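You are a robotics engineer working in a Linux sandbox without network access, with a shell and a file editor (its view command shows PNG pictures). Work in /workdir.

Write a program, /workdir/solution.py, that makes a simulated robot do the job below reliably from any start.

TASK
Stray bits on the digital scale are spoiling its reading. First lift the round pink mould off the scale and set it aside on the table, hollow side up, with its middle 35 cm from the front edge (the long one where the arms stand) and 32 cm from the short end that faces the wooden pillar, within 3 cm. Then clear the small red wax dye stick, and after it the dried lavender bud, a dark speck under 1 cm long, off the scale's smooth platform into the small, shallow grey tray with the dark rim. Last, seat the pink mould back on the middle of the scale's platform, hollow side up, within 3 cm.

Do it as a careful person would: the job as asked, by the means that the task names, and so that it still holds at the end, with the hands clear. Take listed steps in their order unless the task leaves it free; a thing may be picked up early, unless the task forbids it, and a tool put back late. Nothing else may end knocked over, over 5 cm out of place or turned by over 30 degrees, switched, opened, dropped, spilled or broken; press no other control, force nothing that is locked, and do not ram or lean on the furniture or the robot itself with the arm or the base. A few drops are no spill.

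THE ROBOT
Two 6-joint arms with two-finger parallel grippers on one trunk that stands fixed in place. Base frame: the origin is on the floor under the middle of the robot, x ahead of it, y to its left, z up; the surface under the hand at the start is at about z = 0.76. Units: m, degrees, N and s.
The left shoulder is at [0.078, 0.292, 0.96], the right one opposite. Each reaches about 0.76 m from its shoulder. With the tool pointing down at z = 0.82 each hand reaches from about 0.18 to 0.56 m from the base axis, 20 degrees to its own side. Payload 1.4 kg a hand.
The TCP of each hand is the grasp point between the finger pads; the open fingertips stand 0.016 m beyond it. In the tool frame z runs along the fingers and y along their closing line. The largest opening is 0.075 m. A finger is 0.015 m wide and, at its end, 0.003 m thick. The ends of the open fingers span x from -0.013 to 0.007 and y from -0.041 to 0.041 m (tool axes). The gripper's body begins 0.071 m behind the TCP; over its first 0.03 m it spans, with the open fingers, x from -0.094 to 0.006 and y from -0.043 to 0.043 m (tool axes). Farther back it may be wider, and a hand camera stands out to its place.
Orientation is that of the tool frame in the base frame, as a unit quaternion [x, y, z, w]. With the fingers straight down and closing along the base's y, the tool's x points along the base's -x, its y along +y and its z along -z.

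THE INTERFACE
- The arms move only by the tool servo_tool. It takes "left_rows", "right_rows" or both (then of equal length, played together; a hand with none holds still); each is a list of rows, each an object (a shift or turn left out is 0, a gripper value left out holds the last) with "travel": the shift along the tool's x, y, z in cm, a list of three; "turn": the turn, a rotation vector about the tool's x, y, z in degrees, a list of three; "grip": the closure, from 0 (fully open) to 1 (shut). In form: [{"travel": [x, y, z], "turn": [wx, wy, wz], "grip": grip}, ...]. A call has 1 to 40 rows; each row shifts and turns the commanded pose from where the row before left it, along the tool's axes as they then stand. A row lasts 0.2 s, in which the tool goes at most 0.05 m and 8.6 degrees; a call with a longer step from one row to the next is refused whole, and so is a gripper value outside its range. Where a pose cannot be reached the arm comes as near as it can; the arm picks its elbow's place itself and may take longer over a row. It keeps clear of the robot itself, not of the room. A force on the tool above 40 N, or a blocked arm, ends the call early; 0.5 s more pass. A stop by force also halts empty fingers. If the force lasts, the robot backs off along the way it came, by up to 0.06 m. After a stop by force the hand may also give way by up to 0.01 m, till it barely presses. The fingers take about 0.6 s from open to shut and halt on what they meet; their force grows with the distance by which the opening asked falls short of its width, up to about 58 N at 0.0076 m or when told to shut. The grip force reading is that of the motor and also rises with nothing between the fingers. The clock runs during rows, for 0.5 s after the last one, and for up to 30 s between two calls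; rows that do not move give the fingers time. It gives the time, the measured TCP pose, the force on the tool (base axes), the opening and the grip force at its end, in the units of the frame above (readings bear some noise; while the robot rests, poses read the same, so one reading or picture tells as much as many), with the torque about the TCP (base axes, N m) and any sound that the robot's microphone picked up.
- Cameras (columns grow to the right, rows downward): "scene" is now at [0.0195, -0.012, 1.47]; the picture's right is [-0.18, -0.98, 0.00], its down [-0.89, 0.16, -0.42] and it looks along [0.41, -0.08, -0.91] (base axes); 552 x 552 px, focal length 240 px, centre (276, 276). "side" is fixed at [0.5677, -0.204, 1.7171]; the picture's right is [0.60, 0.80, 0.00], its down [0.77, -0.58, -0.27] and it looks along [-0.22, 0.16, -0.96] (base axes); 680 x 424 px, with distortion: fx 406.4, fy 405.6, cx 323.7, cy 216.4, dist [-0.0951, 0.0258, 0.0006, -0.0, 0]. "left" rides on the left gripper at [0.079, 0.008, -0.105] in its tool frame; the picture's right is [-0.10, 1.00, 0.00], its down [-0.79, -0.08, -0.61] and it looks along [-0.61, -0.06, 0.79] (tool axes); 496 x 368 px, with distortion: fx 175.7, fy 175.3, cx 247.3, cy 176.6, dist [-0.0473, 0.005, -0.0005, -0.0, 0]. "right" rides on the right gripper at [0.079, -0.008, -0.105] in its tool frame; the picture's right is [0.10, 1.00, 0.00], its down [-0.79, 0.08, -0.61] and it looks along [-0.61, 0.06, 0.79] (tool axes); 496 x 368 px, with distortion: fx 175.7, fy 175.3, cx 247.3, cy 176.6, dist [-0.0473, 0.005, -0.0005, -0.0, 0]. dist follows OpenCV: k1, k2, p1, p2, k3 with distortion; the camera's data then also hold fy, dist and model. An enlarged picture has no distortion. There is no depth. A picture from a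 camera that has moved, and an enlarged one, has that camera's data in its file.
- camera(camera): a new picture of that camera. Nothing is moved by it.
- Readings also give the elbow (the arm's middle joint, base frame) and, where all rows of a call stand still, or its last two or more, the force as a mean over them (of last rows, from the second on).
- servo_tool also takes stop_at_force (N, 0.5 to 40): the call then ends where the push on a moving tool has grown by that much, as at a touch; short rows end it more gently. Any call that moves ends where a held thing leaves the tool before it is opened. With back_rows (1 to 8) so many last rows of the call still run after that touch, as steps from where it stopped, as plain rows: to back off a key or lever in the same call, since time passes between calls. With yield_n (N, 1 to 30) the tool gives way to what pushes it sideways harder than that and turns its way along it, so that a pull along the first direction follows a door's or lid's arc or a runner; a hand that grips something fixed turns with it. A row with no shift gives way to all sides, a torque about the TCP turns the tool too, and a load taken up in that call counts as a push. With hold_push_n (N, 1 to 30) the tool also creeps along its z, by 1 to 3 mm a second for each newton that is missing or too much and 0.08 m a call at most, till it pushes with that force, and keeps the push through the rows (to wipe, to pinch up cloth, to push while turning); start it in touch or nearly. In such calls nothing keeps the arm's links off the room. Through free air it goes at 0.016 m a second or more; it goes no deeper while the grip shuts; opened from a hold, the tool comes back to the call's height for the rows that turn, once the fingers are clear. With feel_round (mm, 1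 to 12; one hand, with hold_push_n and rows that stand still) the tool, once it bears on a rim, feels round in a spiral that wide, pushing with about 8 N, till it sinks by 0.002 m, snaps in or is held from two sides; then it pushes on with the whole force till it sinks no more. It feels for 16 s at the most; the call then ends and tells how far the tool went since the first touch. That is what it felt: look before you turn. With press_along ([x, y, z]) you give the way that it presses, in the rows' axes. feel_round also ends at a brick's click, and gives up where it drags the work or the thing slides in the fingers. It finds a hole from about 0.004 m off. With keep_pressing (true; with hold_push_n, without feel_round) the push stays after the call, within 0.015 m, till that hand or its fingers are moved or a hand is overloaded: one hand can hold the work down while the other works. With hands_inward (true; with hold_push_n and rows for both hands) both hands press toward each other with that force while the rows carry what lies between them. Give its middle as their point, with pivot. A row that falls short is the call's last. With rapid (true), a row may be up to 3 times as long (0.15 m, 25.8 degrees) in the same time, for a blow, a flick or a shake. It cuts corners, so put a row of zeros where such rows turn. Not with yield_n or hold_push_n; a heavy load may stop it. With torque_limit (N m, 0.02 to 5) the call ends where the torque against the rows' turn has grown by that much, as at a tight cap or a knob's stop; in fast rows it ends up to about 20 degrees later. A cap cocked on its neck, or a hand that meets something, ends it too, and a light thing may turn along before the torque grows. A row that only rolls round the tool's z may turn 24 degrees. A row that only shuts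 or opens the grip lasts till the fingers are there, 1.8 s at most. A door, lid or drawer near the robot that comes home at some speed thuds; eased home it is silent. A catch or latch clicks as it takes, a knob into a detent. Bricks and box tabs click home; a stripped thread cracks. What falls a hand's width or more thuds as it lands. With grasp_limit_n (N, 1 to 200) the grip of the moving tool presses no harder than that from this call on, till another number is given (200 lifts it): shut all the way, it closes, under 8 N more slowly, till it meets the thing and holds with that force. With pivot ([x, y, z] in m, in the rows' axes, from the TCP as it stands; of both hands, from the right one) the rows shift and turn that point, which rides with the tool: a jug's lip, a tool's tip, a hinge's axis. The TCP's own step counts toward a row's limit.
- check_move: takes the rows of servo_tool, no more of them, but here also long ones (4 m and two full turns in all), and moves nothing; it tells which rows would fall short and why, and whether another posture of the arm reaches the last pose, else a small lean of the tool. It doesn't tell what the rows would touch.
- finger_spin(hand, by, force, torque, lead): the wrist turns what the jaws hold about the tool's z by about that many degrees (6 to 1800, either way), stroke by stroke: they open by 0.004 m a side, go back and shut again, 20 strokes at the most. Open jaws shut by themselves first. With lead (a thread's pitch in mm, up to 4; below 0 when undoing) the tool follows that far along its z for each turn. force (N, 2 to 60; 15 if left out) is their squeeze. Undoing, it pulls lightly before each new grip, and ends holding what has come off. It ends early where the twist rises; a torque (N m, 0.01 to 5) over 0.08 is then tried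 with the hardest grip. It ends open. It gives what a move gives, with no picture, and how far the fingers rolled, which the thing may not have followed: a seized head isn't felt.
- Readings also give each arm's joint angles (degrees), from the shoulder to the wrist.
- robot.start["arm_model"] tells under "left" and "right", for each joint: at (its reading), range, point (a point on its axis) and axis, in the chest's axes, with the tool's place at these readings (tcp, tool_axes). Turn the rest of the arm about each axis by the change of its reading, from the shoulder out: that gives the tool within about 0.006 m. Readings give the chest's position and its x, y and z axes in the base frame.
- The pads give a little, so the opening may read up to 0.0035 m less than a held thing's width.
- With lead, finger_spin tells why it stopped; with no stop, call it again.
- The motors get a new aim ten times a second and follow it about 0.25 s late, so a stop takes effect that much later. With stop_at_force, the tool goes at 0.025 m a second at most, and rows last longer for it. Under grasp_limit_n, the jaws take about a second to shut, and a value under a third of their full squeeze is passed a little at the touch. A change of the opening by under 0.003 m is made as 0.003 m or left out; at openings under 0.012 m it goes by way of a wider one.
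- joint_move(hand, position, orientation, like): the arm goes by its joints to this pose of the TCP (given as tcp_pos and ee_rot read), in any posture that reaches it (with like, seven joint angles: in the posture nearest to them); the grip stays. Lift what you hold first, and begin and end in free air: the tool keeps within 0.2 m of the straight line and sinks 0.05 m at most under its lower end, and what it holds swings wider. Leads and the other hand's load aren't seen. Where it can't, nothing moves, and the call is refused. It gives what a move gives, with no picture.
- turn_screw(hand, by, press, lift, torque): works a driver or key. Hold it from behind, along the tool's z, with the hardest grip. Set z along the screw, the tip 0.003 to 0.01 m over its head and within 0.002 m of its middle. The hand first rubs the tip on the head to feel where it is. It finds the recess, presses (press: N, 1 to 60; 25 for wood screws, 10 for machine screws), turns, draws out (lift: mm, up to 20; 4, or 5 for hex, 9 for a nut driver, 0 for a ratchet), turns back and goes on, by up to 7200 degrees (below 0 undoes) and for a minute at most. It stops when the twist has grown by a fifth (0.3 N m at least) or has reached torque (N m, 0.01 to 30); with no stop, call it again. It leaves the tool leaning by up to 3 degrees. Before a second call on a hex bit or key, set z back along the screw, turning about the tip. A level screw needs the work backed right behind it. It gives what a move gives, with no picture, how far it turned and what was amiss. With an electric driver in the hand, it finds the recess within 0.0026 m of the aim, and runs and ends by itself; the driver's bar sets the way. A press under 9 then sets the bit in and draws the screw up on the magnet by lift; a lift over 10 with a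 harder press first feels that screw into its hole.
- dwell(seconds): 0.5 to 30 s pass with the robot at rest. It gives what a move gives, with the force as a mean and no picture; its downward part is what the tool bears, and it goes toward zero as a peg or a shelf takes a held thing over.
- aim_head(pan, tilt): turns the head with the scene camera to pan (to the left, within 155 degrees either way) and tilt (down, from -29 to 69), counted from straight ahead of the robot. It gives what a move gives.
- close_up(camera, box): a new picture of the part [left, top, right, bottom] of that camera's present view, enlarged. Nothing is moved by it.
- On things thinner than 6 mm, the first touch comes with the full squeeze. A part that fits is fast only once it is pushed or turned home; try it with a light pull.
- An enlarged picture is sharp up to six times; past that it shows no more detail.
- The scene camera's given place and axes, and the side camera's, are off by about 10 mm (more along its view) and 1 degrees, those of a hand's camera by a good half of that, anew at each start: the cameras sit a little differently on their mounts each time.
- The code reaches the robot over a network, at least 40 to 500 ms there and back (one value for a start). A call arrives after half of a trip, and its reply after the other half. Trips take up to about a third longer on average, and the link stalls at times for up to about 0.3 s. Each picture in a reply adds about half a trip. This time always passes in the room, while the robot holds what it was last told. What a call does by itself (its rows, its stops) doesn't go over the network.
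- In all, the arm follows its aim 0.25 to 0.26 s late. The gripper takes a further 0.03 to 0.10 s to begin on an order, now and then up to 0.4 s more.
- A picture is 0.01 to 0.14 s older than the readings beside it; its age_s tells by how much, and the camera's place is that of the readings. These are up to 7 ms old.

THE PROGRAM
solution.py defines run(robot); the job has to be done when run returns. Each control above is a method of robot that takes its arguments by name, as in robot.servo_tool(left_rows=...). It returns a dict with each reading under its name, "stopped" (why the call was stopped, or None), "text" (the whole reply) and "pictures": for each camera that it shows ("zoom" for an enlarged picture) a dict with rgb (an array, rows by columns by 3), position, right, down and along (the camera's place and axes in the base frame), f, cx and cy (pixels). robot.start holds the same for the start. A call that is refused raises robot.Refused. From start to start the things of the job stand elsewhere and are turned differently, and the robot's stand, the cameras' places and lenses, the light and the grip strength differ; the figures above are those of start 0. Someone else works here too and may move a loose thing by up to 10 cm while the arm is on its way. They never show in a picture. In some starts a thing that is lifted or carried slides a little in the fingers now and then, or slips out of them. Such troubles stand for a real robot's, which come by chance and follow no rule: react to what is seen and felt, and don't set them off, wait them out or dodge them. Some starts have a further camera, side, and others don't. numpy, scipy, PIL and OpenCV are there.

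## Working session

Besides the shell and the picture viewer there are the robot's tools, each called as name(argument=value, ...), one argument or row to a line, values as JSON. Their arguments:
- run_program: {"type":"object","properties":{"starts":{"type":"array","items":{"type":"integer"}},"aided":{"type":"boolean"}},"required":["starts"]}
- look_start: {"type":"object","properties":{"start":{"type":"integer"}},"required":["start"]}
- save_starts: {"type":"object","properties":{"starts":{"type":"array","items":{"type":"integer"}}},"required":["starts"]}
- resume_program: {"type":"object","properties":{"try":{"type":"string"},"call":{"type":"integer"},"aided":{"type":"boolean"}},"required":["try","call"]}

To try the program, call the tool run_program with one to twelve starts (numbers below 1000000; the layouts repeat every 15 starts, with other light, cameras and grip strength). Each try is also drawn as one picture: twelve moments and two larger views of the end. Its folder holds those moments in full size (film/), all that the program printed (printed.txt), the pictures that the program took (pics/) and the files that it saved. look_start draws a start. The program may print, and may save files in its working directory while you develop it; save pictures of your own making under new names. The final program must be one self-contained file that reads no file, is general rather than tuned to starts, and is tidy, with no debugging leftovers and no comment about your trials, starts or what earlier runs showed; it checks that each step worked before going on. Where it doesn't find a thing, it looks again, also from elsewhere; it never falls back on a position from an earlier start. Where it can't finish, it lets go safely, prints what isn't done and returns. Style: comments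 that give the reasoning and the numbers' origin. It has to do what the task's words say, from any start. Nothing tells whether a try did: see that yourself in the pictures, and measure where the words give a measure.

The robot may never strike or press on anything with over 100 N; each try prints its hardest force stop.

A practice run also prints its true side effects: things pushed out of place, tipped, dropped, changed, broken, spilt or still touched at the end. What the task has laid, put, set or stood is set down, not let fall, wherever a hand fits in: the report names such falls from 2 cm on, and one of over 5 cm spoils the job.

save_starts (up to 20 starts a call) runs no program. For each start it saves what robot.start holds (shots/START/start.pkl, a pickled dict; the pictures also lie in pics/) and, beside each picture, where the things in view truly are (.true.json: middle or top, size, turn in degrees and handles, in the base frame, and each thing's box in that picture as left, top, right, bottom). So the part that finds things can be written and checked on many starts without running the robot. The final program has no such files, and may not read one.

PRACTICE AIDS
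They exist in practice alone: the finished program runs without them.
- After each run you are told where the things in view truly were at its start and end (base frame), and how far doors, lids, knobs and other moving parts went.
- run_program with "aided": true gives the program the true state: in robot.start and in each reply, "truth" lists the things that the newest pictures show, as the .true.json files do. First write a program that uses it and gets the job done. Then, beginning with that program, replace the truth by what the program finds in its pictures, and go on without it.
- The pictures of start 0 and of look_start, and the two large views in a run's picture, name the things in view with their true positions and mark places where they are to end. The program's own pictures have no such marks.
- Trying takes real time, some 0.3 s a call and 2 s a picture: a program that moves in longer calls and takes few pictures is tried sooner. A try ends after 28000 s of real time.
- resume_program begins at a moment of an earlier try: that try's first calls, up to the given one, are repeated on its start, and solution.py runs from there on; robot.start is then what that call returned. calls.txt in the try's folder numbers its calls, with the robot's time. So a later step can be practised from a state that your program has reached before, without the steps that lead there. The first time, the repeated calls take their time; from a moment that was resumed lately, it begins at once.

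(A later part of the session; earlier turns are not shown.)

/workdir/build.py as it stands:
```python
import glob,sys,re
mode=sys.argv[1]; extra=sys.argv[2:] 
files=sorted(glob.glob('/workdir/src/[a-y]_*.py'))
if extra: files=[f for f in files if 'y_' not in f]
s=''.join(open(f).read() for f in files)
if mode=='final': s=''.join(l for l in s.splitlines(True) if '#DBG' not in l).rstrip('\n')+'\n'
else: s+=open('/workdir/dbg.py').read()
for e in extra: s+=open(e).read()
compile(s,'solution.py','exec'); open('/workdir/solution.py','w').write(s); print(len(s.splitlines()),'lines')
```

```bash
cd /workdir && cat src/e_job.py src/y_main.py
```

```text
# ---------------------------------------------------------------------------- the job

@dataclass
class Stance:
    """A pose of the hand, as for facing()."""
    tip: np.ndarray
    yaw: float
    tilt: float

    @property
    def axes(self):
        return facing(self.yaw, self.tilt)

    def moved(self, forward=0.0, up=0.0):
        return Stance(self.tip + about_z(self.yaw) @ [forward, 0, up], self.yaw, self.tilt)


@dataclass
class Grip:
    """How a thing is taken between the fingers."""
    gap: float                  # the opening on the way down
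    release: float              # the opening that lets it go
    tip_height: float           # of the fingertips over its underside
    contact_height: float       # of its widest part over the fingertips
    force: float
    held: tuple                 # the openings that are read with it in the fingers

    def stance(self, foot, yaw, tilt):
        """The pose with the pads centred on the thing, so that it hangs level. A pad is 11 mm
        wide at its end, and its forward edge flares by 42 degrees."""
        lean, up = np.radians(tilt), self.contact_height
        front = min(up / max(np.tan(lean), 1e-3),
                    0.011 * np.cos(lean) + (up - 0.011 * np.sin(lean)) * np.tan(np.radians(42) - lean))
        return Stance(foot, yaw, tilt).moved(-(front - up * np.tan(lean)) / 2, self.tip_height)


# The silicone gives by several millimetres; the bud is too thin to show in the reading.
GRIPS = {"mould": Grip(FULL_GAP, FULL_GAP, 0.006, 0.009, 20, (0.020, 0.0735)),
         "stick": Grip(0.042, 0.028, 0.002, 0.005, 20, (0.006, 0.030)),
         "bud": Grip(0.020, 0.012, 0.0, 0.0015, 10, (-0.005, 0.009))}

# The mould leaves 1 mm a side between the open fingers. They come down this far behind its
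# middle, where it is narrower, and then slide forward along its round sides.
RUN_UP = 0.022

# Beside the table's end and turned away, the right arm hides nothing from the scene camera.
PARK = Stance(np.array([0.205, -0.45, 0.915]), -30, 0)
LEFT_PARK = np.array([0.30, 0.45, 0.945])

# Room under the empty hand, and under a load: twice the 10 mm that the hand may hang low.
# Loads go no higher than that, so that one that slips does not fall far.
ROOM_EMPTY, ROOM_LOADED = 0.035, 0.020


class Job:
    def __init__(self, robot):
        self.robot = robot
        self.hand = Hand(robot)
        self.scene = None                     # the scene camera's whole picture
        self.scene_fix = ()                   # the turn and shift that correct its pose
        self.scale = None
        self.spot = None                      # where the mould is to be set aside
        self.things = {}                      # by name, where each was last seen
        self.marks = None                     # specks on the table that were there from the start
        self.last_seen = {}                   # the same for those that are lost from sight
        self.holding = None                   # the name of what is in the fingers
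        self.taken = None                     # the stance in which it was taken
        self.load = np.zeros((0, 3))          # its outline, in tool axes from the tip
        self.mould_upright = True
        self.bud_released = False             # whether it was last let go in the tray

    # ------------------------------------------------------------------------ looking

    def scene_view(self, middle, reach):
        whole = View(self.scene, *self.scene_fix)
        picture = enlarge(self.robot, "scene", whole.project(cube(middle, reach)), whole.size)
        return View(picture, *self.scene_fix)

    def locate_scale(self):
        """Find the scale, and correct the scene camera so that it stands level on the table."""
        for pan in (-10, 15, -35):
            self.robot.aim_head(pan=pan, tilt=62)
            self.robot.dwell(seconds=0.5)
            self.scene = self.robot.camera(camera="scene")["pictures"]["scene"]
            whole = View(self.scene)
            rough = search_scale(self.scene_view(whole.hit(whole.centre, TABLE), 0.27))
            if rough is None:
                continue
            guess = Scale(rough.middle, heading(rough.axes[:, 0]))
            fit = refit_scale(self.scene_view(guess.foot, 0.135), guess, guess.middle, 2) or rough
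            self.scale = Scale(fit.middle, heading(fit.axes[:, 0]))
            turn = about_z(self.scale.yaw) @ fit.axes.T
            self.scene_fix = (turn, self.scale.middle - turn @ fit.middle)
            log('scale', fit.support, fit.middle * 1000, self.scale.yaw) #DBG
            return
        raise Trouble("the scale is not to be seen")

    def ground(self, point):
        """The height of what lies under a point."""
        if self.scale.off_platform(point) < 0:
            return PLATFORM
        if "tray" in self.things and self.things["tray"].outside(point) < -0.004:
            return TRAY_FLOOR
        return TABLE

    def grounded(self, view, thing):
        """A thing's distance is known less well than its bearing, so slide it along the line of
        sight until it stands on the platform, in the tray or on the table."""
        if thing is None:
            return None
        half = thing.size[2] / 2
        pixel = view.project(thing.foot + UP * half)
        places = [at_height(view.hit(pixel, z + half), z) for z in (PLATFORM, TRAY_FLOOR, TABLE)]
        possible = [place for place in places if self.ground(place) == place[2]] or places[-1:]
        return Thing(min(possible, key=lambda place: abs(place[2] - thing.foot[2])), thing.yaw, thing.size)

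    def specks(self, view, middle, reach):
        """Specks that lie on open ground at the height of middle."""
        solid = [thing for name, thing in self.things.items() if name in ("mould", "stick")]
        return [speck for speck in find_specks(view, middle, reach)
                if self.ground(speck.foot) == middle[2]
                and (middle[2] == PLATFORM or self.scale.outside(speck.foot) > 0)
                and all(thing.outside(speck.foot) > 0 for thing in solid)
                and all(apart(speck.foot, mark.foot) > 0.008 for mark in self.marks or [])]

    def spot_in(self, view, name, near, reach):
        """The named thing as one picture shows it, or None."""
        if name == "tray":
            return find_tray(view, near, reach, self.scale, self.things.get("tray"))
        if name == "bud":
            return next(iter(self.specks(view, near, reach)), None)
        mould = find_mould(view, near)
        return mould if name == "mould" else find_stick(view, near, mould)

    def note(self, name, thing):
        if thing is not None:
            self.things[name] = thing
        elif name in self.things:
            self.last_seen[name] = self.things.pop(name)

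    def survey(self):
        """Take the hand out of the way and find everything anew with the scene camera."""
        if np.linalg.norm(self.hand.tip - PARK.tip) > 0.04:
            self.travel(PARK)
        middle = self.scale.world([0.02, -0.13, 0])
        wide, close = self.scene_view(middle, 0.29), self.scene_view(self.scale.foot, 0.135)
        keep('wide', wide); keep('close', close) #DBG
        self.note("tray", self.spot_in(wide, "tray", middle, 0.3))
        for name in ("mould", "stick"):
            self.note(name, self.grounded(wide, self.spot_in(wide, name, self.scale.middle, 0.3)))
        if "mould" in self.things:
            self.mould_upright = hollow_up(wide, self.things["mould"])
        on_table = self.specks(wide, middle, 0.26)
        if self.marks is None:
            self.marks, on_table = on_table, []
        bud = self.spot_in(close, "bud", self.scale.middle, 0.125)
        if bud is None and "tray" in self.things:
            floor = at_height(self.things["tray"].foot, TRAY_FLOOR)
            bud = self.spot_in(self.scene_view(floor, 0.06), "bud", floor, 0.065)
            keep('trayz', self.scene_view(floor, 0.06)) #DBG
        self.note("bud", bud or next(iter(on_table), None))
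        log('SURVEY', {name: show(thing) for name, thing in self.things.items()}, 'marks', len(self.marks)) #DBG
        return wide

    def inspect(self, name, reach):
        """Find a thing with the hand camera where it was last seen, give or take reach."""
        hand, known = self.hand, self.things[name]
        picture = hand.picture(cube(known.foot, reach + known.size[0] / 2))
        seen = self.spot_in(hand.view(picture), name, known.foot, reach + 0.012)
        keep(name, hand.view(picture), known=known) #DBG
        log('  inspect', name, show(seen), 'was', show(known)) #DBG
        if seen is None or name in ("tray", "bud"):
            return seen
        # Its apparent size tells how high the hand really is.
        rise = self.ground(seen.foot) - seen.foot[2]
        if abs(rise) < 0.008:
            hand.learn_height(rise, 0.0015 if name == "mould" else 0.0025)
            seen = self.spot_in(hand.view(picture), name, known.foot, reach) or seen
        return self.grounded(hand.view(picture), seen)

    def search(self, name):
        """Look with the hand camera, from two sides each, where the scene camera may miss a
        thing: where it last was, in the tray, and on and around the scale."""
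        known = [thing.foot for thing in (self.last_seen.get(name), self.things.get("tray")) if thing]
        around = self.scale.world([[0, 0, 0], [0, -0.17, 0], [0.12, -0.07, 0], [-0.12, -0.07, 0],
                                   [0.12, 0.05, 0], [-0.12, 0.05, 0], [0, 0.16, 0]])
        for place in [*known, *around]:
            for off in (60, -60):
                # The fingers go a little past the place, so that they do not hide it.
                stance = Stance(at_height(place, PLATFORM + 0.06), self.swing(place) + off, 0).moved(0.02)
                stance.tilt = self.least_tilt(stance.tip, stance.yaw)
                if stance.tilt is None:
                    continue
                self.travel(stance)
                view = self.hand.view(self.hand.picture(cube(at_height(place, TABLE), 0.07)))
                keep('search', view) #DBG
                for height in (PLATFORM, TRAY_FLOOR, TABLE) if name == "bud" else (TABLE,):
                    seen = self.spot_in(view, name, at_height(place, height), 0.08)
                    log(' search', name, show(seen)) #DBG
                    if seen is not None:
                        return self.note(name, self.grounded(view, seen) if name in ("mould", "stick") else seen)

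    # ------------------------------------------------------------------------ moving about

    def obstacles(self, *but):
        return [self.scale] + [thing for name, thing in self.things.items() if name not in but]

    def swing(self, point):
        """The heading in which the arm stretches out to a point."""
        return heading(point - self.hand.linkage.point[0])

    def least_tilt(self, tip, yaw, tilt=0):
        """The arm reaches farther the more its fingers lean outward."""
        return next((t for t in range(tilt, 45, 3) if self.hand.reaches(tip, facing(yaw, t))), None)

    def travel(self, stance):
        """Go to a stance, or as low over it as leaves room, over all that stands in the way."""
        hand = self.hand
        shape = np.vstack([hand_shape(hand.gap), self.load if self.holding else np.zeros(3)])
        room = ROOM_LOADED if self.holding else ROOM_EMPTY
        # Headings count from the arm's own, so that the wrist never rolls the long way round.
        ends = [np.r_[tip, self.swing(tip) + wrapped(yaw - self.swing(tip)), tilt] for tip, yaw, tilt in
                ((hand.tip, yaw_of(hand.axes), tilt_of(hand.axes)), (stance.tip, stance.yaw, stance.tilt))]
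        count = int(max(apart(*ends) / 0.02, abs(ends[1][3] - ends[0][3]) / 5.5)) + 2
        way = np.linspace(*ends, count)
        for step in way:
            points = step[:3] + shape @ facing(*step[3:]).T
            tops = np.max([np.where(thing.outside(points) < 0.012, thing.top, TABLE)
                           for thing in self.obstacles(self.holding)], axis=0)
            step[2] += max(0, np.max(tops + room - points[:, 2]))
        # Climb and sink by 15 mm a step at most.
        distance = np.abs(np.subtract.outer(np.arange(count), np.arange(count)))
        way[:, 2] = np.max(way[:, 2] - 0.015 * distance, axis=1)
        log(' travel', way[0] * [1000, 1000, 1000, 1, 1], way[-1] * [1000, 1000, 1000, 1, 1], 'top %.0f' % (1000 * way[:, 2].max())) #DBG
        hand.lift(way[0, 2])
        hand.go([(step[:3], facing(*step[3:])) for step in way[1:]], 0.026)

    def choose(self, name, options, gap, hover, least=0):
        """The best of the options (cost, place of the thing, yaw) for a stance at it: one that
        the arm reaches, also from hover above, with little tilt and with room for the hand."""
        best = (np.inf, None)
        things = self.obstacles(name)
        for cost, foot, yaw in sorted(options, key=lambda option: option[0]):
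            if cost >= best[0]:
                break
            tilt = self.least_tilt(foot + UP * hover, yaw, least)
            if tilt is None or self.holding == "mould" and tilt > least + 6:
                continue
            stance = GRIPS[name].stance(foot, yaw, tilt)
            near = [thing for thing in things if thing is not self.scale or foot[2] < PLATFORM]
            room = min(clearance(stance.moved(-back).tip, stance.axes, gap, near)
                       for back in ((0, RUN_UP) if name == "mould" else (0,)))
            cost += tilt - least + 5000 * max(0, 0.008 - room)      # 5 for each millimetre missing
            if cost < best[0]:
                best = (cost, stance)
        if best[1] is None:
            raise Trouble(f"the arm does not reach the place for the {name}")
        log(' choose', name, 'cost %.0f' % best[0], best[1].tip * 1000, 'yaw %.0f' % best[1].yaw, best[1].tilt) #DBG
        return best[1]

    # ------------------------------------------------------------------------ getting ready

    def park_left(self):
        tip, axes = read_pose(self.robot.start, "left")
        self.robot.servo_tool(left_rows=rows_between((tip, axes), (LEFT_PARK, axes), 0.03)[:40])

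    def calibrate_fingers(self):
        """The fingertips are seen against the table 9 cm ahead of them, which must be bare."""
        self.hand.set_gap(FULL_GAP)
        places = [np.array([x, y, 0.9]) for x in (0.22, 0.29, 0.36) for y in (-0.32, -0.24, -0.16)]

        def clutter(tip):
            behind = tip + np.array([[x, y, 0] for x in (0.05, 0.09, 0.13) for y in (-0.08, 0.08)])
            return -min(min(thing.outside(behind).min(), 0.05) for thing in self.obstacles())

        for tip in sorted(places, key=clutter)[:4]:
            self.travel(Stance(tip, 0, 0))
            if self.hand.find_own_tips():
                return
        raise Trouble("the hand camera does not show the fingertips")

    def calibrate_arm(self, along):
        """Look at the scale from its panel's end in several postures. The same pictures show the
        table's front edge; the robot's base can overhang it, so some are low and from far in.
        Returns the edge's place in the direction along."""
        fits, front = 0, []
        for number, (x, y, z, yaw, tilt) in enumerate((
                (-0.045, -0.07, 0.07, 90, 8), (-0.02, -0.05, 0.08, 65, 16), (0.045, -0.075, 0.055, 95, 22),
                (0.0, -0.09, 0.05, 110, 20), (0.08, -0.1, 0.04, 100, 26), (-0.05, -0.09, 0.05, 75, 10))):
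            if number >= 3 and fits >= 2 and front:
                break
            tip, yaw = self.scale.middle + about_z(self.scale.yaw) @ [x, y, z], self.scale.yaw + yaw
            tilt = self.least_tilt(tip, yaw, tilt)
            if tilt is None:
                continue
            self.travel(Stance(tip, yaw, tilt))
            picture = self.hand.picture()
            keep('calib', self.hand.view(picture)) #DBG
            if self.hand.learn_from_scale(picture, self.scale):
                fits += 1
                edge = find_table_edge(self.hand.view(picture), self.scale.middle, heading(-along), [0], self.obstacles())
                front += [edge[1] @ along] if edge else []
                log('front', edge and (edge[1] - self.scale.middle) * 1000) #DBG
        if not front:
            raise Trouble("the hand camera does not show " + ("the table's front edge" if fits else "the scale"))
        return np.median(front)

    def prepare(self):
        self.park_left()
        self.hand.go([(PARK.tip, PARK.axes)], 0.03)
        self.locate_scale()
        # The pillar stands off the table's right end.
        end = find_table_edge(self.survey(), self.scale.middle, -90, np.arange(-15, 15.1, 1), self.obstacles())
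        if end is None:
            raise Trouble("the table's short end is not to be seen")
        self.calibrate_fingers()
        inward, along = -end[0], np.cross(UP, end[0])
        front = self.calibrate_arm(along)
        self.spot = at_height(along * (front + FROM_FRONT) + inward * (end[1] @ inward + FROM_END), TABLE)
        log('SPOT from scale', (self.spot - self.scale.middle) * 1000) #DBG

    # ------------------------------------------------------------------------ taking and placing

    def headings(self, name, thing):
        """Options for the hand at a thing. The mould is best taken in the arm's own direction,
        in which moves forward and down cause no sideways lag, and the long things across their
        width; the jaws turn them the rest of the way."""
        if name == "mould":
            return [(abs(off) / 3, thing.foot, self.swing(thing.foot) + off) for off in range(-90, 91, 15)]
        limit, price = (30, 1.0) if name == "stick" else (75, 0.4)
        return [(abs(off) * price + abs(wrapped(yaw + off - self.swing(thing.foot))) / 15, thing.foot, yaw + off)
                for yaw in (thing.yaw, thing.yaw + 180) for off in range(-limit, limit + 1, 15)]

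    def approach(self, name, least_tilt):
        """Bring the open fingers to just above a thing, looking at it from high and from low. If
        it has been moved, begin again at its new place. Returns the stance for gripping it."""
        hand, grip = self.hand, GRIPS[name]
        back = RUN_UP if name == "mould" else 0
        for _ in range(4):
            planned = self.things[name]
            stance = self.choose(name, self.headings(name, planned), grip.gap, 0.045, least_tilt)
            self.travel(stance.moved(-back, 0.04))
            hand.set_gap(grip.gap)
            for reach in (0.07, 0.02):
                seen = self.inspect(name, reach)
                if seen is None:
                    raise Trouble(f"the {name} is not where it was")
                self.things[name] = seen
                turned = wrapped(2 * (seen.yaw - planned.yaw)) / 2 if name == "stick" else 0
                if apart(seen.foot, planned.foot) > 0.02 or abs(turned) > 15:
                    break
                aligned = grip.stance(seen.foot, stance.yaw + turned, stance.tilt)
                if reach == 0.02:
                    return aligned
                hand.lower(at_height(aligned.moved(-back).tip, seen.top + 0.009), aligned.axes)
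        raise Trouble(f"the {name} keeps moving")

    def close_on(self, name, stance):
        hand, thing = self.hand, self.things[name]
        hand.squeeze(GRIPS[name].force)
        self.holding, self.taken = name, stance
        outline = thing.world(np.zeros((1, 3)) if name == "bud" else rounded_shape(thing.size)[::5])
        self.load = (outline - hand.tip) @ hand.axes
        self.check_hold()

    def has_hold(self):
        return self.holding is not None and GRIPS[self.holding].held[0] < self.hand.gap < GRIPS[self.holding].held[1]

    def check_hold(self):
        if not self.has_hold():
            raise Trouble(f"the {self.holding} is not in the fingers")

    def set_down(self, stance):
        """Lower the load until the ground bears it, let go and rise clear."""
        hand, name = self.hand, self.holding
        self.check_hold()
        borne = hand.lower(stance.tip, stance.axes, beyond=0.012)
        log(' set down', borne, (hand.tip - stance.tip) * 1000) #DBG
        hand.set_gap(max(GRIPS[name].release, min(hand.gap + 0.009, FULL_GAP)))
        self.holding = None
        if name == "mould":
            hand.nudge(stance.moved(-RUN_UP, 0.015).tip - stance.tip)
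        hand.lift(stance.tip[2] + 0.03)

    def move_mould(self, place):
        hand, grip = self.hand, GRIPS["mould"]
        target = Thing(place, 0, MOULD)
        least = self.choose("mould", self.headings("mould", target), FULL_GAP, 0.04).tilt
        stance = self.approach("mould", least)
        start = stance.moved(-RUN_UP)
        hand.lower(start.tip + UP * 0.002, start.axes)
        seen = self.inspect("mould", 0.02)
        if seen is None or apart(seen.foot, self.things["mould"].foot) > 0.008:
            raise Trouble("the mould is not where it was")
        self.things["mould"], stance = seen, grip.stance(seen.foot, stance.yaw, stance.tilt)
        hand.creep(stance.moved(-RUN_UP).tip, stance.axes, (0.006, 0.0007, 0.005))
        hand.creep(stance.tip, stance.axes, (0.002, 0.001, 0.003))
        self.note("mould", self.inspect("mould", 0.02) or seen)
        self.close_on("mould", stance)
        final = self.choose("mould", self.headings("mould", target), FULL_GAP, 0.03, stance.tilt)
        final.tilt = stance.tilt
        self.travel(final)
        self.things["mould"] = target
        self.set_down(final)

    def into_tray(self, name, options, tilt):
        """Carry the load over the tray, look where the tray is now, and set the load down."""
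        for _ in range(4):
            planned = self.things["tray"]
            stance = self.choose(name, options(planned), GRIPS[name].release, 0.035, tilt)
            # From farther on and higher up, the fingers hide less of it.
            for lookout in (stance.moved(up=0.025), stance.moved(0.04, 0.045)):
                self.travel(lookout)
                self.check_hold()
                seen = self.inspect("tray", 0.07)
                if seen is not None:
                    break
            else:
                raise Trouble("the tray is not where it was")
            self.things["tray"] = seen
            if "stick" in self.things and name == "bud":
                self.note("stick", self.inspect("stick", 0.05) or self.things["stick"])
            if apart(seen.foot, planned.foot) < 0.015 and abs(wrapped(2 * (seen.yaw - planned.yaw))) < 30:
                close_by = [option for option in options(seen) if abs(wrapped(option[2] - stance.yaw)) < 20]
                stance = self.choose(name, close_by, GRIPS[name].release, 0.02, stance.tilt)
                if apart(self.hand.tip, stance.tip) > 0.012:
                    self.travel(stance.moved(up=0.025))
                self.hand.creep(at_height(stance.tip, self.hand.tip[2]), stance.axes, (0.003, 0.002, 0.008))
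                self.things[name] = Thing(at_height(stance.tip, TRAY_FLOOR), stance.yaw, self.things[name].size)
                return self.set_down(stance)
        raise Trouble("the tray keeps moving")

    def clear_stick(self):
        hand = self.hand

        def places(tray):
            """Lengthwise, a little toward the corner farthest from the robot: that leaves room
            for the bud where the scene camera can see it."""
            local = tray.local(self.hand.linkage.point[0])
            foot = at_height(tray.world(-np.sign(local) * [0.006, 0.005, 0]), TRAY_FLOOR)
            return [(abs(wrapped(yaw - self.swing(foot))) / 10, foot, yaw) for yaw in (tray.yaw, tray.yaw + 180)]

        least = self.choose("stick", places(self.things["tray"]), GRIPS["stick"].release, 0.04).tilt
        stance = self.approach("stick", least)
        hand.creep(at_height(stance.tip, hand.tip[2]), stance.axes, (0.003, 0.002, 0.006))
        if hand.lower(stance.tip, stance.axes) and hand.tip[2] > stance.tip[2] + 0.004:
            raise Trouble("a finger has landed on the stick")
        self.close_on("stick", stance)
        self.into_tray("stick", places, stance.tilt)

    def clear_bud(self):
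        hand, grip = self.hand, GRIPS["bud"]

        def places(tray):
            """Wherever in the tray the bud and the fingers have the most room."""
            spots = tray.world([[x, y, TRAY_FLOOR - TABLE] for x in np.linspace(-0.033, 0.033, 12)
                                for y in np.linspace(-0.018, 0.018, 10)])
            room = -tray.outside(spots) - (TRAY[0] - TRAY_INSIDE[0]) / 2
            if "stick" in self.things:
                room = np.minimum(room, self.things["stick"].outside(spots))
            return [(3000 * (room.max() - room[i]) + abs(wrapped(yaw - self.swing(spots[i]))) / 15, spots[i], yaw)
                    for i in np.argsort(-room)[:4] for yaw in tray.yaw + np.arange(0, 360, 90)]

        stance = self.approach("bud", 3)
        for _ in range(3):
            hand.creep(at_height(stance.tip, hand.tip[2]), stance.axes, (0.0015, 0.0015, 0.006))
            # The bud is 3 mm high, so the fingertips must rest on the ground as they shut.
            if not hand.lower(stance.tip, stance.axes, beyond=0.012, lean=0.004) or hand.tip[2] > stance.tip[2] + 0.008:
                raise Trouble("the fingers do not find the ground at the bud")
            hand.learn_height(stance.tip[2] - hand.tip[2], 0.0007)
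            seen = self.inspect("bud", 0.015)
            if seen is None:                                        # hidden by a finger
                break
            self.things["bud"], stance = seen, grip.stance(seen.foot, stance.yaw, stance.tilt)
            miss = (stance.tip - hand.tip) @ about_z(stance.yaw)
            log(' bud miss', miss * 1000) #DBG
            if abs(miss[0]) < 0.003 and abs(miss[1]) < 0.005:
                break
            hand.lift(stance.tip[2] + 0.018)
        self.bud_released = False
        self.close_on("bud", stance)
        keep('pinch', hand.view(hand.picture(cube(hand.tip, 0.015)))) #DBG
        hand.lift(stance.tip[2] + 0.022)
        if self.inspect("bud", 0.03) is not None:
            self.holding = None
            raise Trouble("the bud has stayed behind")
        self.into_tray("bud", places, 3)
        self.bud_released = True
        self.inspect("bud", 0.03) #DBG

    def let_go(self):
        """After trouble: put back what is still held, and open the fingers."""
        try:
            if self.has_hold():
                self.travel(self.taken)
                self.set_down(self.taken)
        except (Trouble, self.robot.Refused) as trouble:
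            print(f"While putting the {self.holding} back: {trouble}.")
        self.holding = None
        self.hand.set_gap(min(self.hand.gap + 0.012, FULL_GAP))

    # ------------------------------------------------------------------------ the steps

    def mould_at(self, place, attempt):
        """It is set down again if it is over 15 mm off, which is half of what is allowed. After
        two tries, 22 mm will do."""
        if not self.mould_upright:
            raise Trouble("the mould lies hollow side down")
        foot = self.things["mould"].foot
        return foot[2] == place[2] and apart(foot, place) < (0.015 if attempt < 2 else 0.022)

    def in_tray(self, name):
        thing = self.things[name]
        ends = thing.world([[way * thing.size[0] / 2, 0, 0] for way in (-1, 1)])
        return self.things["tray"].outside(ends).max() < -0.002

    def carry_out(self, needs, done, act):
        """Act and look until a step is done. Each new try starts from where things are then."""
        for attempt in range(9):
            for name in needs:
                if name not in self.things:
                    self.search(name)
                if name not in self.things:
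                    if name == "bud" and self.bud_released:
                        return print("The bud was let go in the tray and is nowhere else to be seen.")
                    raise Trouble(f"the {name} is not to be found")
            if done(attempt):
                return
            if attempt < 8:
                try:
                    act()
                except (Trouble, self.robot.Refused) as trouble:
                    print(f"Looking again, as {trouble}.")
                    log('TROUBLE', trouble) #DBG
                    self.let_go()
                self.survey()
        raise Trouble("eight tries were not enough")


def run(robot):
    job = Job(robot)
    steps = [("set the mould aside", ["mould"],
              lambda attempt: job.mould_at(job.spot, attempt), lambda: job.move_mould(job.spot)),
             ("clear the stick into the tray", ["tray", "stick"], lambda _: job.in_tray("stick"), job.clear_stick),
             ("clear the bud into the tray", ["tray", "bud"], lambda _: job.in_tray("bud"), job.clear_bud),
             ("seat the mould on the scale", ["mould"],
              lambda attempt: job.mould_at(job.scale.middle, attempt), lambda: job.move_mould(job.scale.middle))]
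    try:
        job.prepare()
        while steps:
            log('==', steps[0][0]) #DBG
            job.carry_out(*steps[0][1:])
            steps.pop(0)
        print("All is done.")
    except (Trouble, robot.Refused) as trouble:
        print(f"Giving up, as {trouble}. Not done: {'; '.join(step[0] for step in steps)}.")
        log('GIVEUP', trouble) #DBG
```

```bash
cd /workdir && cat dbg.py lg.sh tools.py dev.py && ls runs && python build.py dev
```

```text
import pickle as _pk
np.set_printoptions(precision=1, suppress=True, linewidth=200)
_LOG = open('log.txt', 'w')
def log(*a): print(*a, file=_LOG, flush=True)
def logmove(h, n):
    r = h.reply
    log('   t%.0f n%d tip' % (r['clock'], n), h.tip * 1000, 'yaw %.0f tilt %.1f roll %.1f' % (heading(np.cross(h.axes[:, 1], UP)), np.degrees(np.arcsin(-h.axes[2, 0])), np.degrees(np.arcsin(h.axes[2, 1]))), 'lag', (h.read[0] - h.aim[0]) * 1000, 'el %.0f' % h.joints[2], 'Fz', r['right_wrist_force'][2], 'gap %.1f' % (1000 * h.gap), r['right_finger_force'], r['stopped'] or '', *[l[:300] for l in r['text'].splitlines() if not l.startswith(('clock','left_','right_','right joints','chest','head','truth'))])
_KEPT = []
def keep(name, view, **more):
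    d = dict(view.__dict__); d['rgb'] = np.uint8(np.round(view.rgb)); _KEPT.append((name, d, {k: (v.__dict__ if hasattr(v, '__dict__') else v) for k, v in more.items()}))
    _pk.dump(_KEPT[-1], open('k%03d_%s.pkl' % (len(_KEPT), name), 'wb'))
def show(t): return None if t is None else (t.foot * 1000, round(float(t.yaw), 1))
#!/bin/bash
# condensed log
grep -v '^   t[0-9]' runs/$1*/log.txt | grep -v 'learn\|travel\|scale fit' | sed 's/array//g; s/  */ /g; s/(\[ */[/g; s/\])/]/g' | cut -c1-${2:-230}
import pickle, json, numpy as np, cv2
def load(s): return pickle.load(open(f'/workdir/shots/{s}/start.pkl','rb'))
def truth(s):
    out={}
    for c in ['scene','side','left','right']:
        try: t=json.load(open(f'/workdir/shots/{s}/pics/000_{c}.true.json'))
        except: continue
        for th in t['things']:
            k=th['name']+('_top' if 'top' in th else '')
            th=dict(th); th.pop('box',None)
            out.setdefault(k,[])
            if th not in out[k]: out[k].append(th)
    return out
def sheet(ims,cols,name,scale=1):
    h=max(i.shape[0] for i in ims); w=max(i.shape[1] for i in ims)
    rows=(len(ims)+cols-1)//cols
    S=np.zeros((rows*h,cols*w,3),np.uint8)
    for k,i in enumerate(ims):
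        if i.ndim==2: i=np.dstack([i]*3)
        S[k//cols*h:k//cols*h+i.shape[0],k%cols*w:k%cols*w+i.shape[1]]=i
    if scale!=1: S=cv2.resize(S,None,fx=scale,fy=scale,interpolation=cv2.INTER_AREA if scale<1 else cv2.INTER_CUBIC)
    cv2.imwrite(name,S[:,:,::-1])
import glob,os
def rd(f): return cv2.imread(f)[:,:,::-1].copy()
def pic(f):
    d=json.load(open(f[:-4]+'.json')); d={k:(np.array(v) if isinstance(v,list) else v) for k,v in d.items()}; d['rgb']=rd(f); return d
def runsheet(run,name,cols=3,sel=None,scale=1):
    fs=[f for f in sorted(glob.glob(f'/workdir/runs/{run}/pics/*.png')) if not os.path.basename(f).startswith('000')]
    if sel is not None: fs=[fs[i] for i in sel] if not isinstance(sel,slice) else fs[sel]
    ims=[]
    for f in fs:
        i=rd(f); cv2.putText(i,os.path.basename(f)[:-4],(4,16),0,0.55,(255,255,0),2); ims.append(i)
    sheet(ims,cols,name,scale)
def data(run): return pickle.load(open(f'/workdir/runs/{run}/data.pkl','rb'))
def projn(p,X):
    d=np.asarray(X)-p['position']; z=d@p['along']
    return np.stack([p['cx']+p['f']*(d@p['right'])/z,p['cy']+p['f']*(d@p['down'])/z],-1)
def ortho(p,o,eu,ev,nu,nv):
    U,V=np.meshgrid(np.arange(nu),np.arange(nv))
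    X=np.asarray(o)+U[...,None]*np.asarray(eu)+V[...,None]*np.asarray(ev)
    uv=projn(p,X).astype(np.float32)
    return cv2.remap(p['rgb'],uv[...,0],uv[...,1],cv2.INTER_CUBIC)
def kept(run,sel=None):
    out=[]
    for f in sorted(glob.glob(f'/workdir/runs/{run}/k[0-9]*.pkl')):
        n=os.path.basename(f)[1:-4]
        if sel is None or any(x in n for x in sel): out.append((n,)+pickle.load(open(f,'rb'))[1:])
    return out
def ksheet(run,sel=None,cols=4,scale=0.75,name='/workdir/v/a.png'):
    ims=[]
    for n,d,m in kept(run,sel):
        i=d['rgb'].copy()
        if i.shape[0]>400: i=cv2.resize(i,(369,369),interpolation=cv2.INTER_AREA)
        cv2.putText(i,n,(4,18),0,0.65,(255,255,0),2); ims.append(i)
    sheet(ims,cols,name,scale)
import glob
from tools import *
for f in sorted(glob.glob('/workdir/src/[a-y]_*.py')): exec(compile(open(f).read(),f,'exec'))
np.set_printoptions(precision=1,suppress=True)
def mkview(d):
    v=View.__new__(View); v.__dict__=dict(d); v.rgb=d['rgb'].astype(np.float32); return v
def mkthing(d):
    s=d['size']; s=next((x for x in (MOULD,STICK,BUD,TRAY) if np.allclose(x,s)),s); return Thing(d['foot'],d['yaw'],s)
002_start0
003_start0
004_start0
005_start0
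005_start1
005_start12
005_start3
005_start8
005_start9
006_start0
006_start1
006_start8
007_start0
008_start0
009_start8
010_start1
011_start1
1524 lines
```

run_program(
  starts=[2,3,4,5,8,9],
  aided=true,
)

```text
start 2: the program ran to its end; ended at 232 s after 178 calls; force stops 0; side effects: none; picture: runs/012_start2/film.png
truly, at the start (base frame, m): seven-petal silicone mould middle [0.4, 0.158, 0.812], turned -90.0 degrees; white desk top top [0.39, -0.2, 0.76], turned -90.0 degrees; wax dye stick middle [0.425, 0.063, 0.807], turned -90.0 degrees; small weighing tray top [0.483, -0.177, 0.763], turned -145.0 degrees; scale platform top [0.4, 0.118, 0.801], turned -90.0 degrees; tare button middle [0.35, 0.004, 0.783], slid to -0.0 (shut 0.0, open 0.002); small weighing tray middle [0.483, -0.177, 0.766], turned -145.0 degrees; scale power button middle [0.456, 0.005, 0.784], slid to -0.0 (shut 0.0, open 0.002); digital scale middle [0.4, 0.102, 0.78], turned 0.0 degrees; lockable drawer middle [0.344, -0.017, 0.64], slid to 0.0 (shut 0.0, open 0.33); wax rose middle [0.55, 0.415, 0.775], turned -90.0 degrees; wax blossom middle [0.485, 0.661, 0.767], turned -95.0 degrees; wax pumpkin middle [0.482, 0.699, 0.771], turned -102.0 degrees; blue hand fan rotor middle [0.659, -0.165, 0.803], turned to 0.0 degrees (shut 0.0, open 360.0); wax star middle [0.536, 0.656, 0.765], turned -93.0 degrees; blue hand fan middle [0.661, -0.204, 0.792], turned -87.0 degrees
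truly, at the end (base frame, m): seven-petal silicone mould middle [0.404, 0.117, 0.812], turned -87.0 degrees; white desk top top [0.39, -0.2, 0.76], turned -90.0 degrees; wax dye stick middle [0.486, -0.182, 0.77], turned -142.0 degrees; small weighing tray top [0.482, -0.178, 0.763], turned -144.0 degrees; dried lavender bud middle [0.447, -0.163, 0.765], turned -139.0 degrees; scale platform top [0.4, 0.118, 0.801], turned -90.0 degrees; wax rose middle [0.55, 0.415, 0.775], turned -90.0 degrees; wax blossom middle [0.485, 0.661, 0.767], turned -95.0 degrees; wax pumpkin middle [0.482, 0.699, 0.771], turned -102.0 degrees; wax star middle [0.536, 0.656, 0.765], turned -93.0 degrees; wax daisy middle [0.486, 0.741, 0.765], turned -84.0 degrees; digital scale middle [0.4, 0.103, 0.78], turned 0.0 degrees; wax medallion middle [0.537, 0.71, 0.766], turned -99.0 degrees; small weighing tray middle [0.482, -0.178, 0.766], turned -144.0 degrees; drawer key middle [0.672, 0.465, 0.762], turned -70.0 degrees; small wax daisy middle [0.529, 0.749, 0.765], turned -96.0 degrees
truly, parts that move: tare button slides from 0 (shut) to 2 (open) mm: -0 at the start, -0 to -0 on the way, -0 at the end; scale power button slides from 0 (shut) to 2 (open) mm: -0 at the start, -0 to -0 on the way, -0 at the end; lockable drawer slides from 0 (shut) to 330 (open) mm: 0 at the start, 0 to 0 on the way, 0 at the end; blue hand fan rotor turns from 0 (shut) to 360 (open) degrees: 0 at the start, 0 to 0 on the way, 0 at the end; black hand fan rotor turns from 0 (shut) to 360 (open) degrees: 0 at the start, 0 to 0 on the way, 0 at the end; black hand fan button slides from 0 (shut) to 2 (open) mm: -0 at the start, -0 to -0 on the way, -0 at the end; blue hand fan button slides from 0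 (shut) to 2 (open) mm: -0 at the start, -0 to -0 on the way, -0 at the end
All is done.

start 3: the program ran to its end; ended at 261 s after 177 calls; force stops 0; side effects: none; picture: runs/012_start3/film.png
truly, at the start (base frame, m): seven-petal silicone mould middle [0.35, 0.158, 0.812], turned -90.0 degrees; white desk top top [0.34, -0.2, 0.76], turned -90.0 degrees; wax dye stick middle [0.375, 0.063, 0.807], turned -90.0 degrees; small weighing tray top [0.456, -0.185, 0.763], turned -153.0 degrees; scale platform top [0.35, 0.118, 0.801], turned -90.0 degrees; digital scale middle [0.35, 0.102, 0.78], turned 0.0 degrees; small weighing tray middle [0.456, -0.185, 0.766], turned -153.0 degrees; scale power button middle [0.406, 0.005, 0.784], slid to -0.0 (shut 0.0, open 0.002); tare button middle [0.3, 0.004, 0.783], slid to -0.0 (shut 0.0, open 0.002); steel tray middle [0.575, 0.235, 0.769], turned -90.0 degrees; blue hand fan rotor middle [0.609, -0.165, 0.803], turned to 0.0 degrees (shut 0.0, open 360.0); blue hand fan middle [0.611, -0.204, 0.792], turned -87.0 degrees; large fresh five-petal wax flower middle [0.6, 0.285, 0.778], turned -90.0 degrees; five-petal silicone mould middle [0.6, 0.285, 0.777], turned -90.0 degrees; stick box middle [0.609, -0.277, 0.775], turned -90.0 degrees; small five-petal silicone mould middle [0.609, -0.308, 0.798], turned -90.0 degrees
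truly, at the end (base frame, m): seven-petal silicone mould middle [0.355, 0.121, 0.812], turned -92.0 degrees; white desk top top [0.34, -0.2, 0.76], turned -90.0 degrees; wax dye stick middle [0.46, -0.194, 0.77], turned -151.0 degrees; small weighing tray top [0.455, -0.183, 0.763], turned -153.0 degrees; dried lavender bud middle [0.424, -0.162, 0.765], turned -154.0 degrees; scale platform top [0.351, 0.118, 0.801], turned -90.0 degrees; wax rose middle [0.5, 0.415, 0.775], turned -90.0 degrees; wax blossom middle [0.435, 0.661, 0.767], turned -95.0 degrees; wax pumpkin middle [0.432, 0.699, 0.771], turned -102.0 degrees; wax star middle [0.486, 0.656, 0.765], turned -93.0 degrees; drawer key middle [0.622, 0.465, 0.762], turned -70.0 degrees; wax bear middle [0.538, 0.662, 0.77], turned -79.0 degrees; wax medallion middle [0.487, 0.71, 0.766], turned -99.0 degrees; wax daisy middle [0.436, 0.741, 0.765], turned -84.0 degrees; large fresh five-petal wax flower middle [0.6, 0.285, 0.778], turned -90.0 degrees; five-petal silicone mould middle [0.6, 0.285, 0.777], turned -90.0 degrees
truly, parts that move: scale power button slides from 0 (shut) to 2 (open) mm: -0 at the start, -0 to -0 on the way, -0 at the end; tare button slides from 0 (shut) to 2 (open) mm: -0 at the start, -0 to -0 on the way, -0 at the end; blue hand fan rotor turns from 0 (shut) to 360 (open) degrees: 0 at the start, 0 to 0 on the way, 0 at the end; black hand fan rotor turns from 0 (shut) to 360 (open) degrees: 0 at the start, 0 to 0 on the way, 0 at the end; black hand fan button slides from 0 (shut) to 2 (open) mm: -0 at the start, -0 to -0 on the way, -0 at the end; blue hand fan button slides from 0 (shut) to 2 (open) mm: -0 at the start, -0 to -0 on the way, -0 at the end
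All is done.

start 4: the program ran to its end; ended at 309 s after 245 calls; force stops 0; side effects: none; picture: runs/012_start4/film.png
truly, at the start (base frame, m): seven-petal silicone mould middle [0.4, 0.058, 0.812], turned -90.0 degrees; white desk top top [0.39, -0.3, 0.76], turned -90.0 degrees; wax dye stick middle [0.425, -0.037, 0.807], turned -90.0 degrees; small weighing tray top [0.299, -0.262, 0.763], turned 137.0 degrees; scale platform top [0.4, 0.018, 0.801], turned -90.0 degrees; digital scale middle [0.4, 0.002, 0.78], turned 0.0 degrees; small weighing tray middle [0.299, -0.262, 0.766], turned 137.0 degrees; tare button middle [0.35, -0.096, 0.783], slid to -0.0 (shut 0.0, open 0.002); scale power button middle [0.456, -0.095, 0.784], slid to -0.0 (shut 0.0, open 0.002); blue hand fan button middle [0.661, -0.313, 0.808], slid to -0.0 (shut 0.0, open 0.002); blue hand fan rotor middle [0.659, -0.265, 0.803], turned to 0.0 degrees (shut 0.0, open 360.0); blue hand fan middle [0.661, -0.304, 0.792], turned -87.0 degrees; small five-petal silicone mould middle [0.659, -0.408, 0.798], turned -90.0 degrees; stick box middle [0.659, -0.377, 0.775], turned -90.0 degrees; black hand fan button middle [0.702, -0.303, 0.829], slid to -0.0 (shut 0.0, open 0.002); slotted basket middle [0.681, -0.338, 0.795], turned -90.0 degrees
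truly, at the end (base frame, m): seven-petal silicone mould middle [0.406, 0.019, 0.812], turned -63.0 degrees; white desk top top [0.39, -0.3, 0.76], turned -90.0 degrees; wax dye stick middle [0.305, -0.266, 0.77], turned -43.0 degrees; small weighing tray top [0.299, -0.265, 0.763], turned 138.0 degrees; dried lavender bud middle [0.304, -0.236, 0.765], turned -133.0 degrees; scale platform top [0.4, 0.018, 0.801], turned -90.0 degrees; small weighing tray middle [0.299, -0.265, 0.766], turned 138.0 degrees; wax blossom middle [0.485, 0.561, 0.767], turned -95.0 degrees; wax pumpkin middle [0.482, 0.599, 0.771], turned -102.0 degrees; wax star middle [0.536, 0.556, 0.765], turned -93.0 degrees; wax daisy middle [0.486, 0.641, 0.765], turned -84.0 degrees; wax rose middle [0.55, 0.315, 0.775], turned -90.0 degrees; wax medallion middle [0.537, 0.61, 0.766], turned -99.0 degrees; wax leaf middle [0.486, 0.688, 0.765], turned -103.0 degrees; small wax daisy middle [0.529, 0.649, 0.765], turned -96.0 degrees; wax bear middle [0.588, 0.562, 0.77], turned -79.0 degrees
truly, parts that move: tare button slides from 0 (shut) to 2 (open) mm: -0 at the start, -0 to -0 on the way, -0 at the end; scale power button slides from 0 (shut) to 2 (open) mm: -0 at the start, -0 to -0 on the way, -0 at the end; blue hand fan button slides from 0 (shut) to 2 (open) mm: -0 at the start, -0 to -0 on the way, -0 at the end; blue hand fan rotor turns from 0 (shut) to 360 (open) degrees: 0 at the start, 0 to 0 on the way, 0 at the end; black hand fan button slides from 0 (shut) to 2 (open) mm: -0 at the start, -0 to -0 on the way, -0 at the end; lockable drawer slides from 0 (shut) to 330 (open) mm: 0 at the start, 0 to 0 on the way, 0 at the end; black hand fan rotor turns from 0 (shut) to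 360 (open) degrees: 0 at the start, 0 to 0 on the way, 0 at the end
Looking again, as a move ended early: stopped in row 5 (right hand): the held thing left the tool; the commanded pose is now the measured one.
While putting the mould back: the mould is not in the fingers.
Looking again, as a move ended early: stopped in row 1 (right hand): the held thing left the tool; the commanded pose is now the measured one.
While putting the mould back: the mould is not in the fingers.
All is done.

start 5: the program ran to its end; ended at 224 s after 179 calls; force stops 0; side effects: none; picture: runs/012_start5/film.png
truly, at the start (base frame, m): seven-petal silicone mould middle [0.4, 0.108, 0.812], turned -90.0 degrees; white desk top top [0.39, -0.25, 0.76], turned -90.0 degrees; wax dye stick middle [0.425, 0.013, 0.807], turned -90.0 degrees; small weighing tray top [0.309, -0.225, 0.763], turned 80.0 degrees; scale platform top [0.4, 0.068, 0.801], turned -90.0 degrees; digital scale middle [0.4, 0.052, 0.78], turned 0.0 degrees; tare button middle [0.35, -0.046, 0.783], slid to -0.0 (shut 0.0, open 0.002); small weighing tray middle [0.309, -0.225, 0.766], turned 80.0 degrees; scale power button middle [0.456, -0.045, 0.784], slid to -0.0 (shut 0.0, open 0.002); lockable drawer middle [0.344, -0.067, 0.64], slid to 0.0 (shut 0.0, open 0.33); steel tray middle [0.625, 0.185, 0.769], turned -90.0 degrees; wax rose middle [0.55, 0.365, 0.775], turned -90.0 degrees; large fresh five-petal wax flower middle [0.65, 0.235, 0.778], turned -90.0 degrees; five-petal silicone mould middle [0.65, 0.235, 0.777], turned -90.0 degrees; blue hand fan rotor middle [0.659, -0.215, 0.803], turned to 0.0 degrees (shut 0.0, open 360.0); blue hand fan middle [0.661, -0.254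, 0.792], turned -87.0 degrees
truly, at the end (base frame, m): seven-petal silicone mould middle [0.404, 0.069, 0.812], turned -88.0 degrees; white desk top top [0.39, -0.25, 0.76], turned -90.0 degrees; wax dye stick middle [0.316, -0.219, 0.77], turned -99.0 degrees; small weighing tray top [0.309, -0.224, 0.763], turned 80.0 degrees; dried lavender bud middle [0.279, -0.232, 0.765], turned 82.0 degrees; scale platform top [0.4, 0.068, 0.801], turned -90.0 degrees; small weighing tray middle [0.309, -0.224, 0.766], turned 80.0 degrees; wax blossom middle [0.485, 0.611, 0.767], turned -95.0 degrees; wax rose middle [0.55, 0.365, 0.775], turned -90.0 degrees; wax pumpkin middle [0.482, 0.649, 0.771], turned -102.0 degrees; wax star middle [0.536, 0.606, 0.765], turned -93.0 degrees; wax daisy middle [0.486, 0.691, 0.765], turned -84.0 degrees; wax medallion middle [0.537, 0.66, 0.766], turned -99.0 degrees; wax bear middle [0.588, 0.612, 0.77], turned -79.0 degrees; small wax daisy middle [0.529, 0.699, 0.765], turned -96.0 degrees; wax leaf middle [0.486, 0.738, 0.765], turned -103.0 degrees
truly, parts that move: tare button slides from 0 (shut) to 2 (open) mm: -0 at the start, -0 to -0 on the way, -0 at the end; scale power button slides from 0 (shut) to 2 (open) mm: -0 at the start, -0 to -0 on the way, -0 at the end; lockable drawer slides from 0 (shut) to 330 (open) mm: 0 at the start, 0 to 0 on the way, 0 at the end; blue hand fan rotor turns from 0 (shut) to 360 (open) degrees: 0 at the start, 0 to 0 on the way, 0 at the end; black hand fan rotor turns from 0 (shut) to 360 (open) degrees: 0 at the start, 0 to 0 on the way, 0 at the end
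All is done.

start 8: the program ran to its end; ended at 257 s after 178 calls; force stops 0; side effects: none; picture: runs/012_start8/film.png
truly, at the start (base frame, m): seven-petal silicone mould middle [0.45, 0.058, 0.812], turned -90.0 degrees; white desk top top [0.44, -0.3, 0.76], turned -90.0 degrees; wax dye stick middle [0.475, -0.037, 0.807], turned -90.0 degrees; small weighing tray top [0.475, -0.217, 0.763], turned 143.0 degrees; scale platform top [0.45, 0.018, 0.801], turned -90.0 degrees; tare button middle [0.4, -0.096, 0.783], slid to -0.0 (shut 0.0, open 0.002); small weighing tray middle [0.475, -0.217, 0.766], turned 143.0 degrees; scale power button middle [0.506, -0.095, 0.784], slid to -0.0 (shut 0.0, open 0.002); digital scale middle [0.45, 0.002, 0.78], turned 0.0 degrees; lockable drawer middle [0.394, -0.117, 0.64], slid to 0.0 (shut 0.0, open 0.33); wax blossom middle [0.535, 0.561, 0.767], turned -95.0 degrees; wax pumpkin middle [0.532, 0.599, 0.771], turned -102.0 degrees; wax rose middle [0.6, 0.315, 0.775], turned -90.0 degrees; wax star middle [0.586, 0.556, 0.765], turned -93.0 degrees; wax daisy middle [0.536, 0.641, 0.765], turned -84.0 degrees; wax medallion middle [0.587, 0.61, 0.766], turned -99.0 degrees
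truly, at the end (base frame, m): seven-petal silicone mould middle [0.454, 0.018, 0.812], turned -93.0 degrees; white desk top top [0.44, -0.3, 0.76], turned -90.0 degrees; wax dye stick middle [0.481, -0.216, 0.77], turned -32.0 degrees; small weighing tray top [0.471, -0.216, 0.763], turned 143.0 degrees; dried lavender bud middle [0.437, -0.231, 0.765], turned 144.0 degrees; scale platform top [0.452, 0.018, 0.801], turned -89.0 degrees; wax blossom middle [0.535, 0.561, 0.767], turned -95.0 degrees; wax pumpkin middle [0.532, 0.599, 0.771], turned -102.0 degrees; wax star middle [0.586, 0.556, 0.765], turned -93.0 degrees; wax daisy middle [0.536, 0.641, 0.765], turned -84.0 degrees; wax rose middle [0.6, 0.315, 0.775], turned -90.0 degrees; wax medallion middle [0.587, 0.61, 0.766], turned -99.0 degrees; small weighing tray middle [0.471, -0.216, 0.766], turned 143.0 degrees; wax leaf middle [0.536, 0.688, 0.765], turned -103.0 degrees; small wax daisy middle [0.579, 0.649, 0.765], turned -96.0 degrees; drawer lock middle [0.246, -0.12, 0.712], turned to -0.0 degrees (shut 0.0, open 90.0)
truly, parts that move: tare button slides from 0 (shut) to 2 (open) mm: -0 at the start, -0 to -0 on the way, -0 at the end; scale power button slides from 0 (shut) to 2 (open) mm: -0 at the start, -0 to -0 on the way, -0 at the end; lockable drawer slides from 0 (shut) to 330 (open) mm: 0 at the start, 0 to 0 on the way, 0 at the end; drawer lock turns from 0 (shut) to 90 (open) degrees: -0 at the start, -0 to -0 on the way, -0 at the end; blue hand fan rotor turns from 0 (shut) to 360 (open) degrees: 0 at the start, 0 to 0 on the way, 0 at the end; black hand fan rotor turns from 0 (shut) to 360 (open) degrees: 0 at the start, 0 to 0 on the way, 0 at the end
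All is done.

start 9: the program ran to its end; ended at 262 s after 195 calls; force stops 0; side effects: none; picture: runs/012_start9/film.png
truly, at the start (base frame, m): seven-petal silicone mould middle [0.45, 0.108, 0.812], turned -90.0 degrees; white desk top top [0.44, -0.25, 0.76], turned -90.0 degrees; wax dye stick middle [0.475, 0.013, 0.807], turned -90.0 degrees; small weighing tray top [0.459, -0.277, 0.763], turned -100.0 degrees; scale platform top [0.45, 0.068, 0.801], turned -90.0 degrees; small weighing tray middle [0.459, -0.277, 0.766], turned -100.0 degrees; tare button middle [0.4, -0.046, 0.783], slid to -0.0 (shut 0.0, open 0.002); scale power button middle [0.506, -0.045, 0.784], slid to -0.0 (shut 0.0, open 0.002); digital scale middle [0.45, 0.052, 0.78], turned 0.0 degrees; lockable drawer middle [0.394, -0.067, 0.64], slid to 0.0 (shut 0.0, open 0.33); blue hand fan rotor middle [0.709, -0.215, 0.803], turned to 0.0 degrees (shut 0.0, open 360.0); blue hand fan button middle [0.711, -0.263, 0.808], slid to -0.0 (shut 0.0, open 0.002); blue hand fan middle [0.711, -0.254, 0.792], turned -87.0 degrees; wax blossom middle [0.535, 0.611, 0.767], turned -95.0 degrees; wax rose middle [0.6, 0.365, 0.775], turned -90.0 degrees; wax pumpkin middle [0.532, 0.649, 0.771], turned -102.0 degrees
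truly, at the end (base frame, m): seven-petal silicone mould middle [0.454, 0.066, 0.812], turned -93.0 degrees; white desk top top [0.44, -0.25, 0.76], turned -90.0 degrees; wax dye stick middle [0.467, -0.275, 0.77], turned -98.0 degrees; small weighing tray top [0.459, -0.28, 0.763], turned -100.0 degrees; dried lavender bud middle [0.443, -0.295, 0.765], turned 171.0 degrees; scale platform top [0.451, 0.068, 0.801], turned -90.0 degrees; small weighing tray middle [0.459, -0.28, 0.766], turned -100.0 degrees; wax rose middle [0.6, 0.365, 0.775], turned -90.0 degrees; wax pumpkin middle [0.532, 0.649, 0.771], turned -102.0 degrees; wax daisy middle [0.536, 0.691, 0.765], turned -84.0 degrees; wax bear middle [0.638, 0.612, 0.77], turned -79.0 degrees; small wax daisy middle [0.579, 0.699, 0.765], turned -96.0 degrees; wax leaf middle [0.536, 0.738, 0.765], turned -103.0 degrees; drawer lock middle [0.246, -0.07, 0.712], turned to -0.0 degrees (shut 0.0, open 90.0); wax peony middle [0.636, 0.653, 0.77], turned -110.0 degrees; digital scale middle [0.451, 0.053, 0.78], turned 0.0 degrees
truly, parts that move: tare button slides from 0 (shut) to 2 (open) mm: -0 at the start, -0 to -0 on the way, -0 at the end; scale power button slides from 0 (shut) to 2 (open) mm: -0 at the start, -0 to -0 on the way, -0 at the end; lockable drawer slides from 0 (shut) to 330 (open) mm: 0 at the start, 0 to 0 on the way, 0 at the end; blue hand fan rotor turns from 0 (shut) to 360 (open) degrees: 0 at the start, 0 to 0 on the way, 0 at the end; blue hand fan button slides from 0 (shut) to 2 (open) mm: -0 at the start, -0 to -0 on the way, -0 at the end; black hand fan rotor turns from 0 (shut) to 360 (open) degrees: 0 at the start, 0 to 0 on the way, 0 at the end; drawer lock turns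 from 0 (shut) to 90 (open) degrees: -0 at the start, -0 to -0 on the way, -0 at the end; black hand fan button slides from 0 (shut) to 2 (open) mm: -0 at the start, -0 to -0 on the way, -0 at the end
Looking again, as the arm does not reach the place for the stick.
All is done.
```

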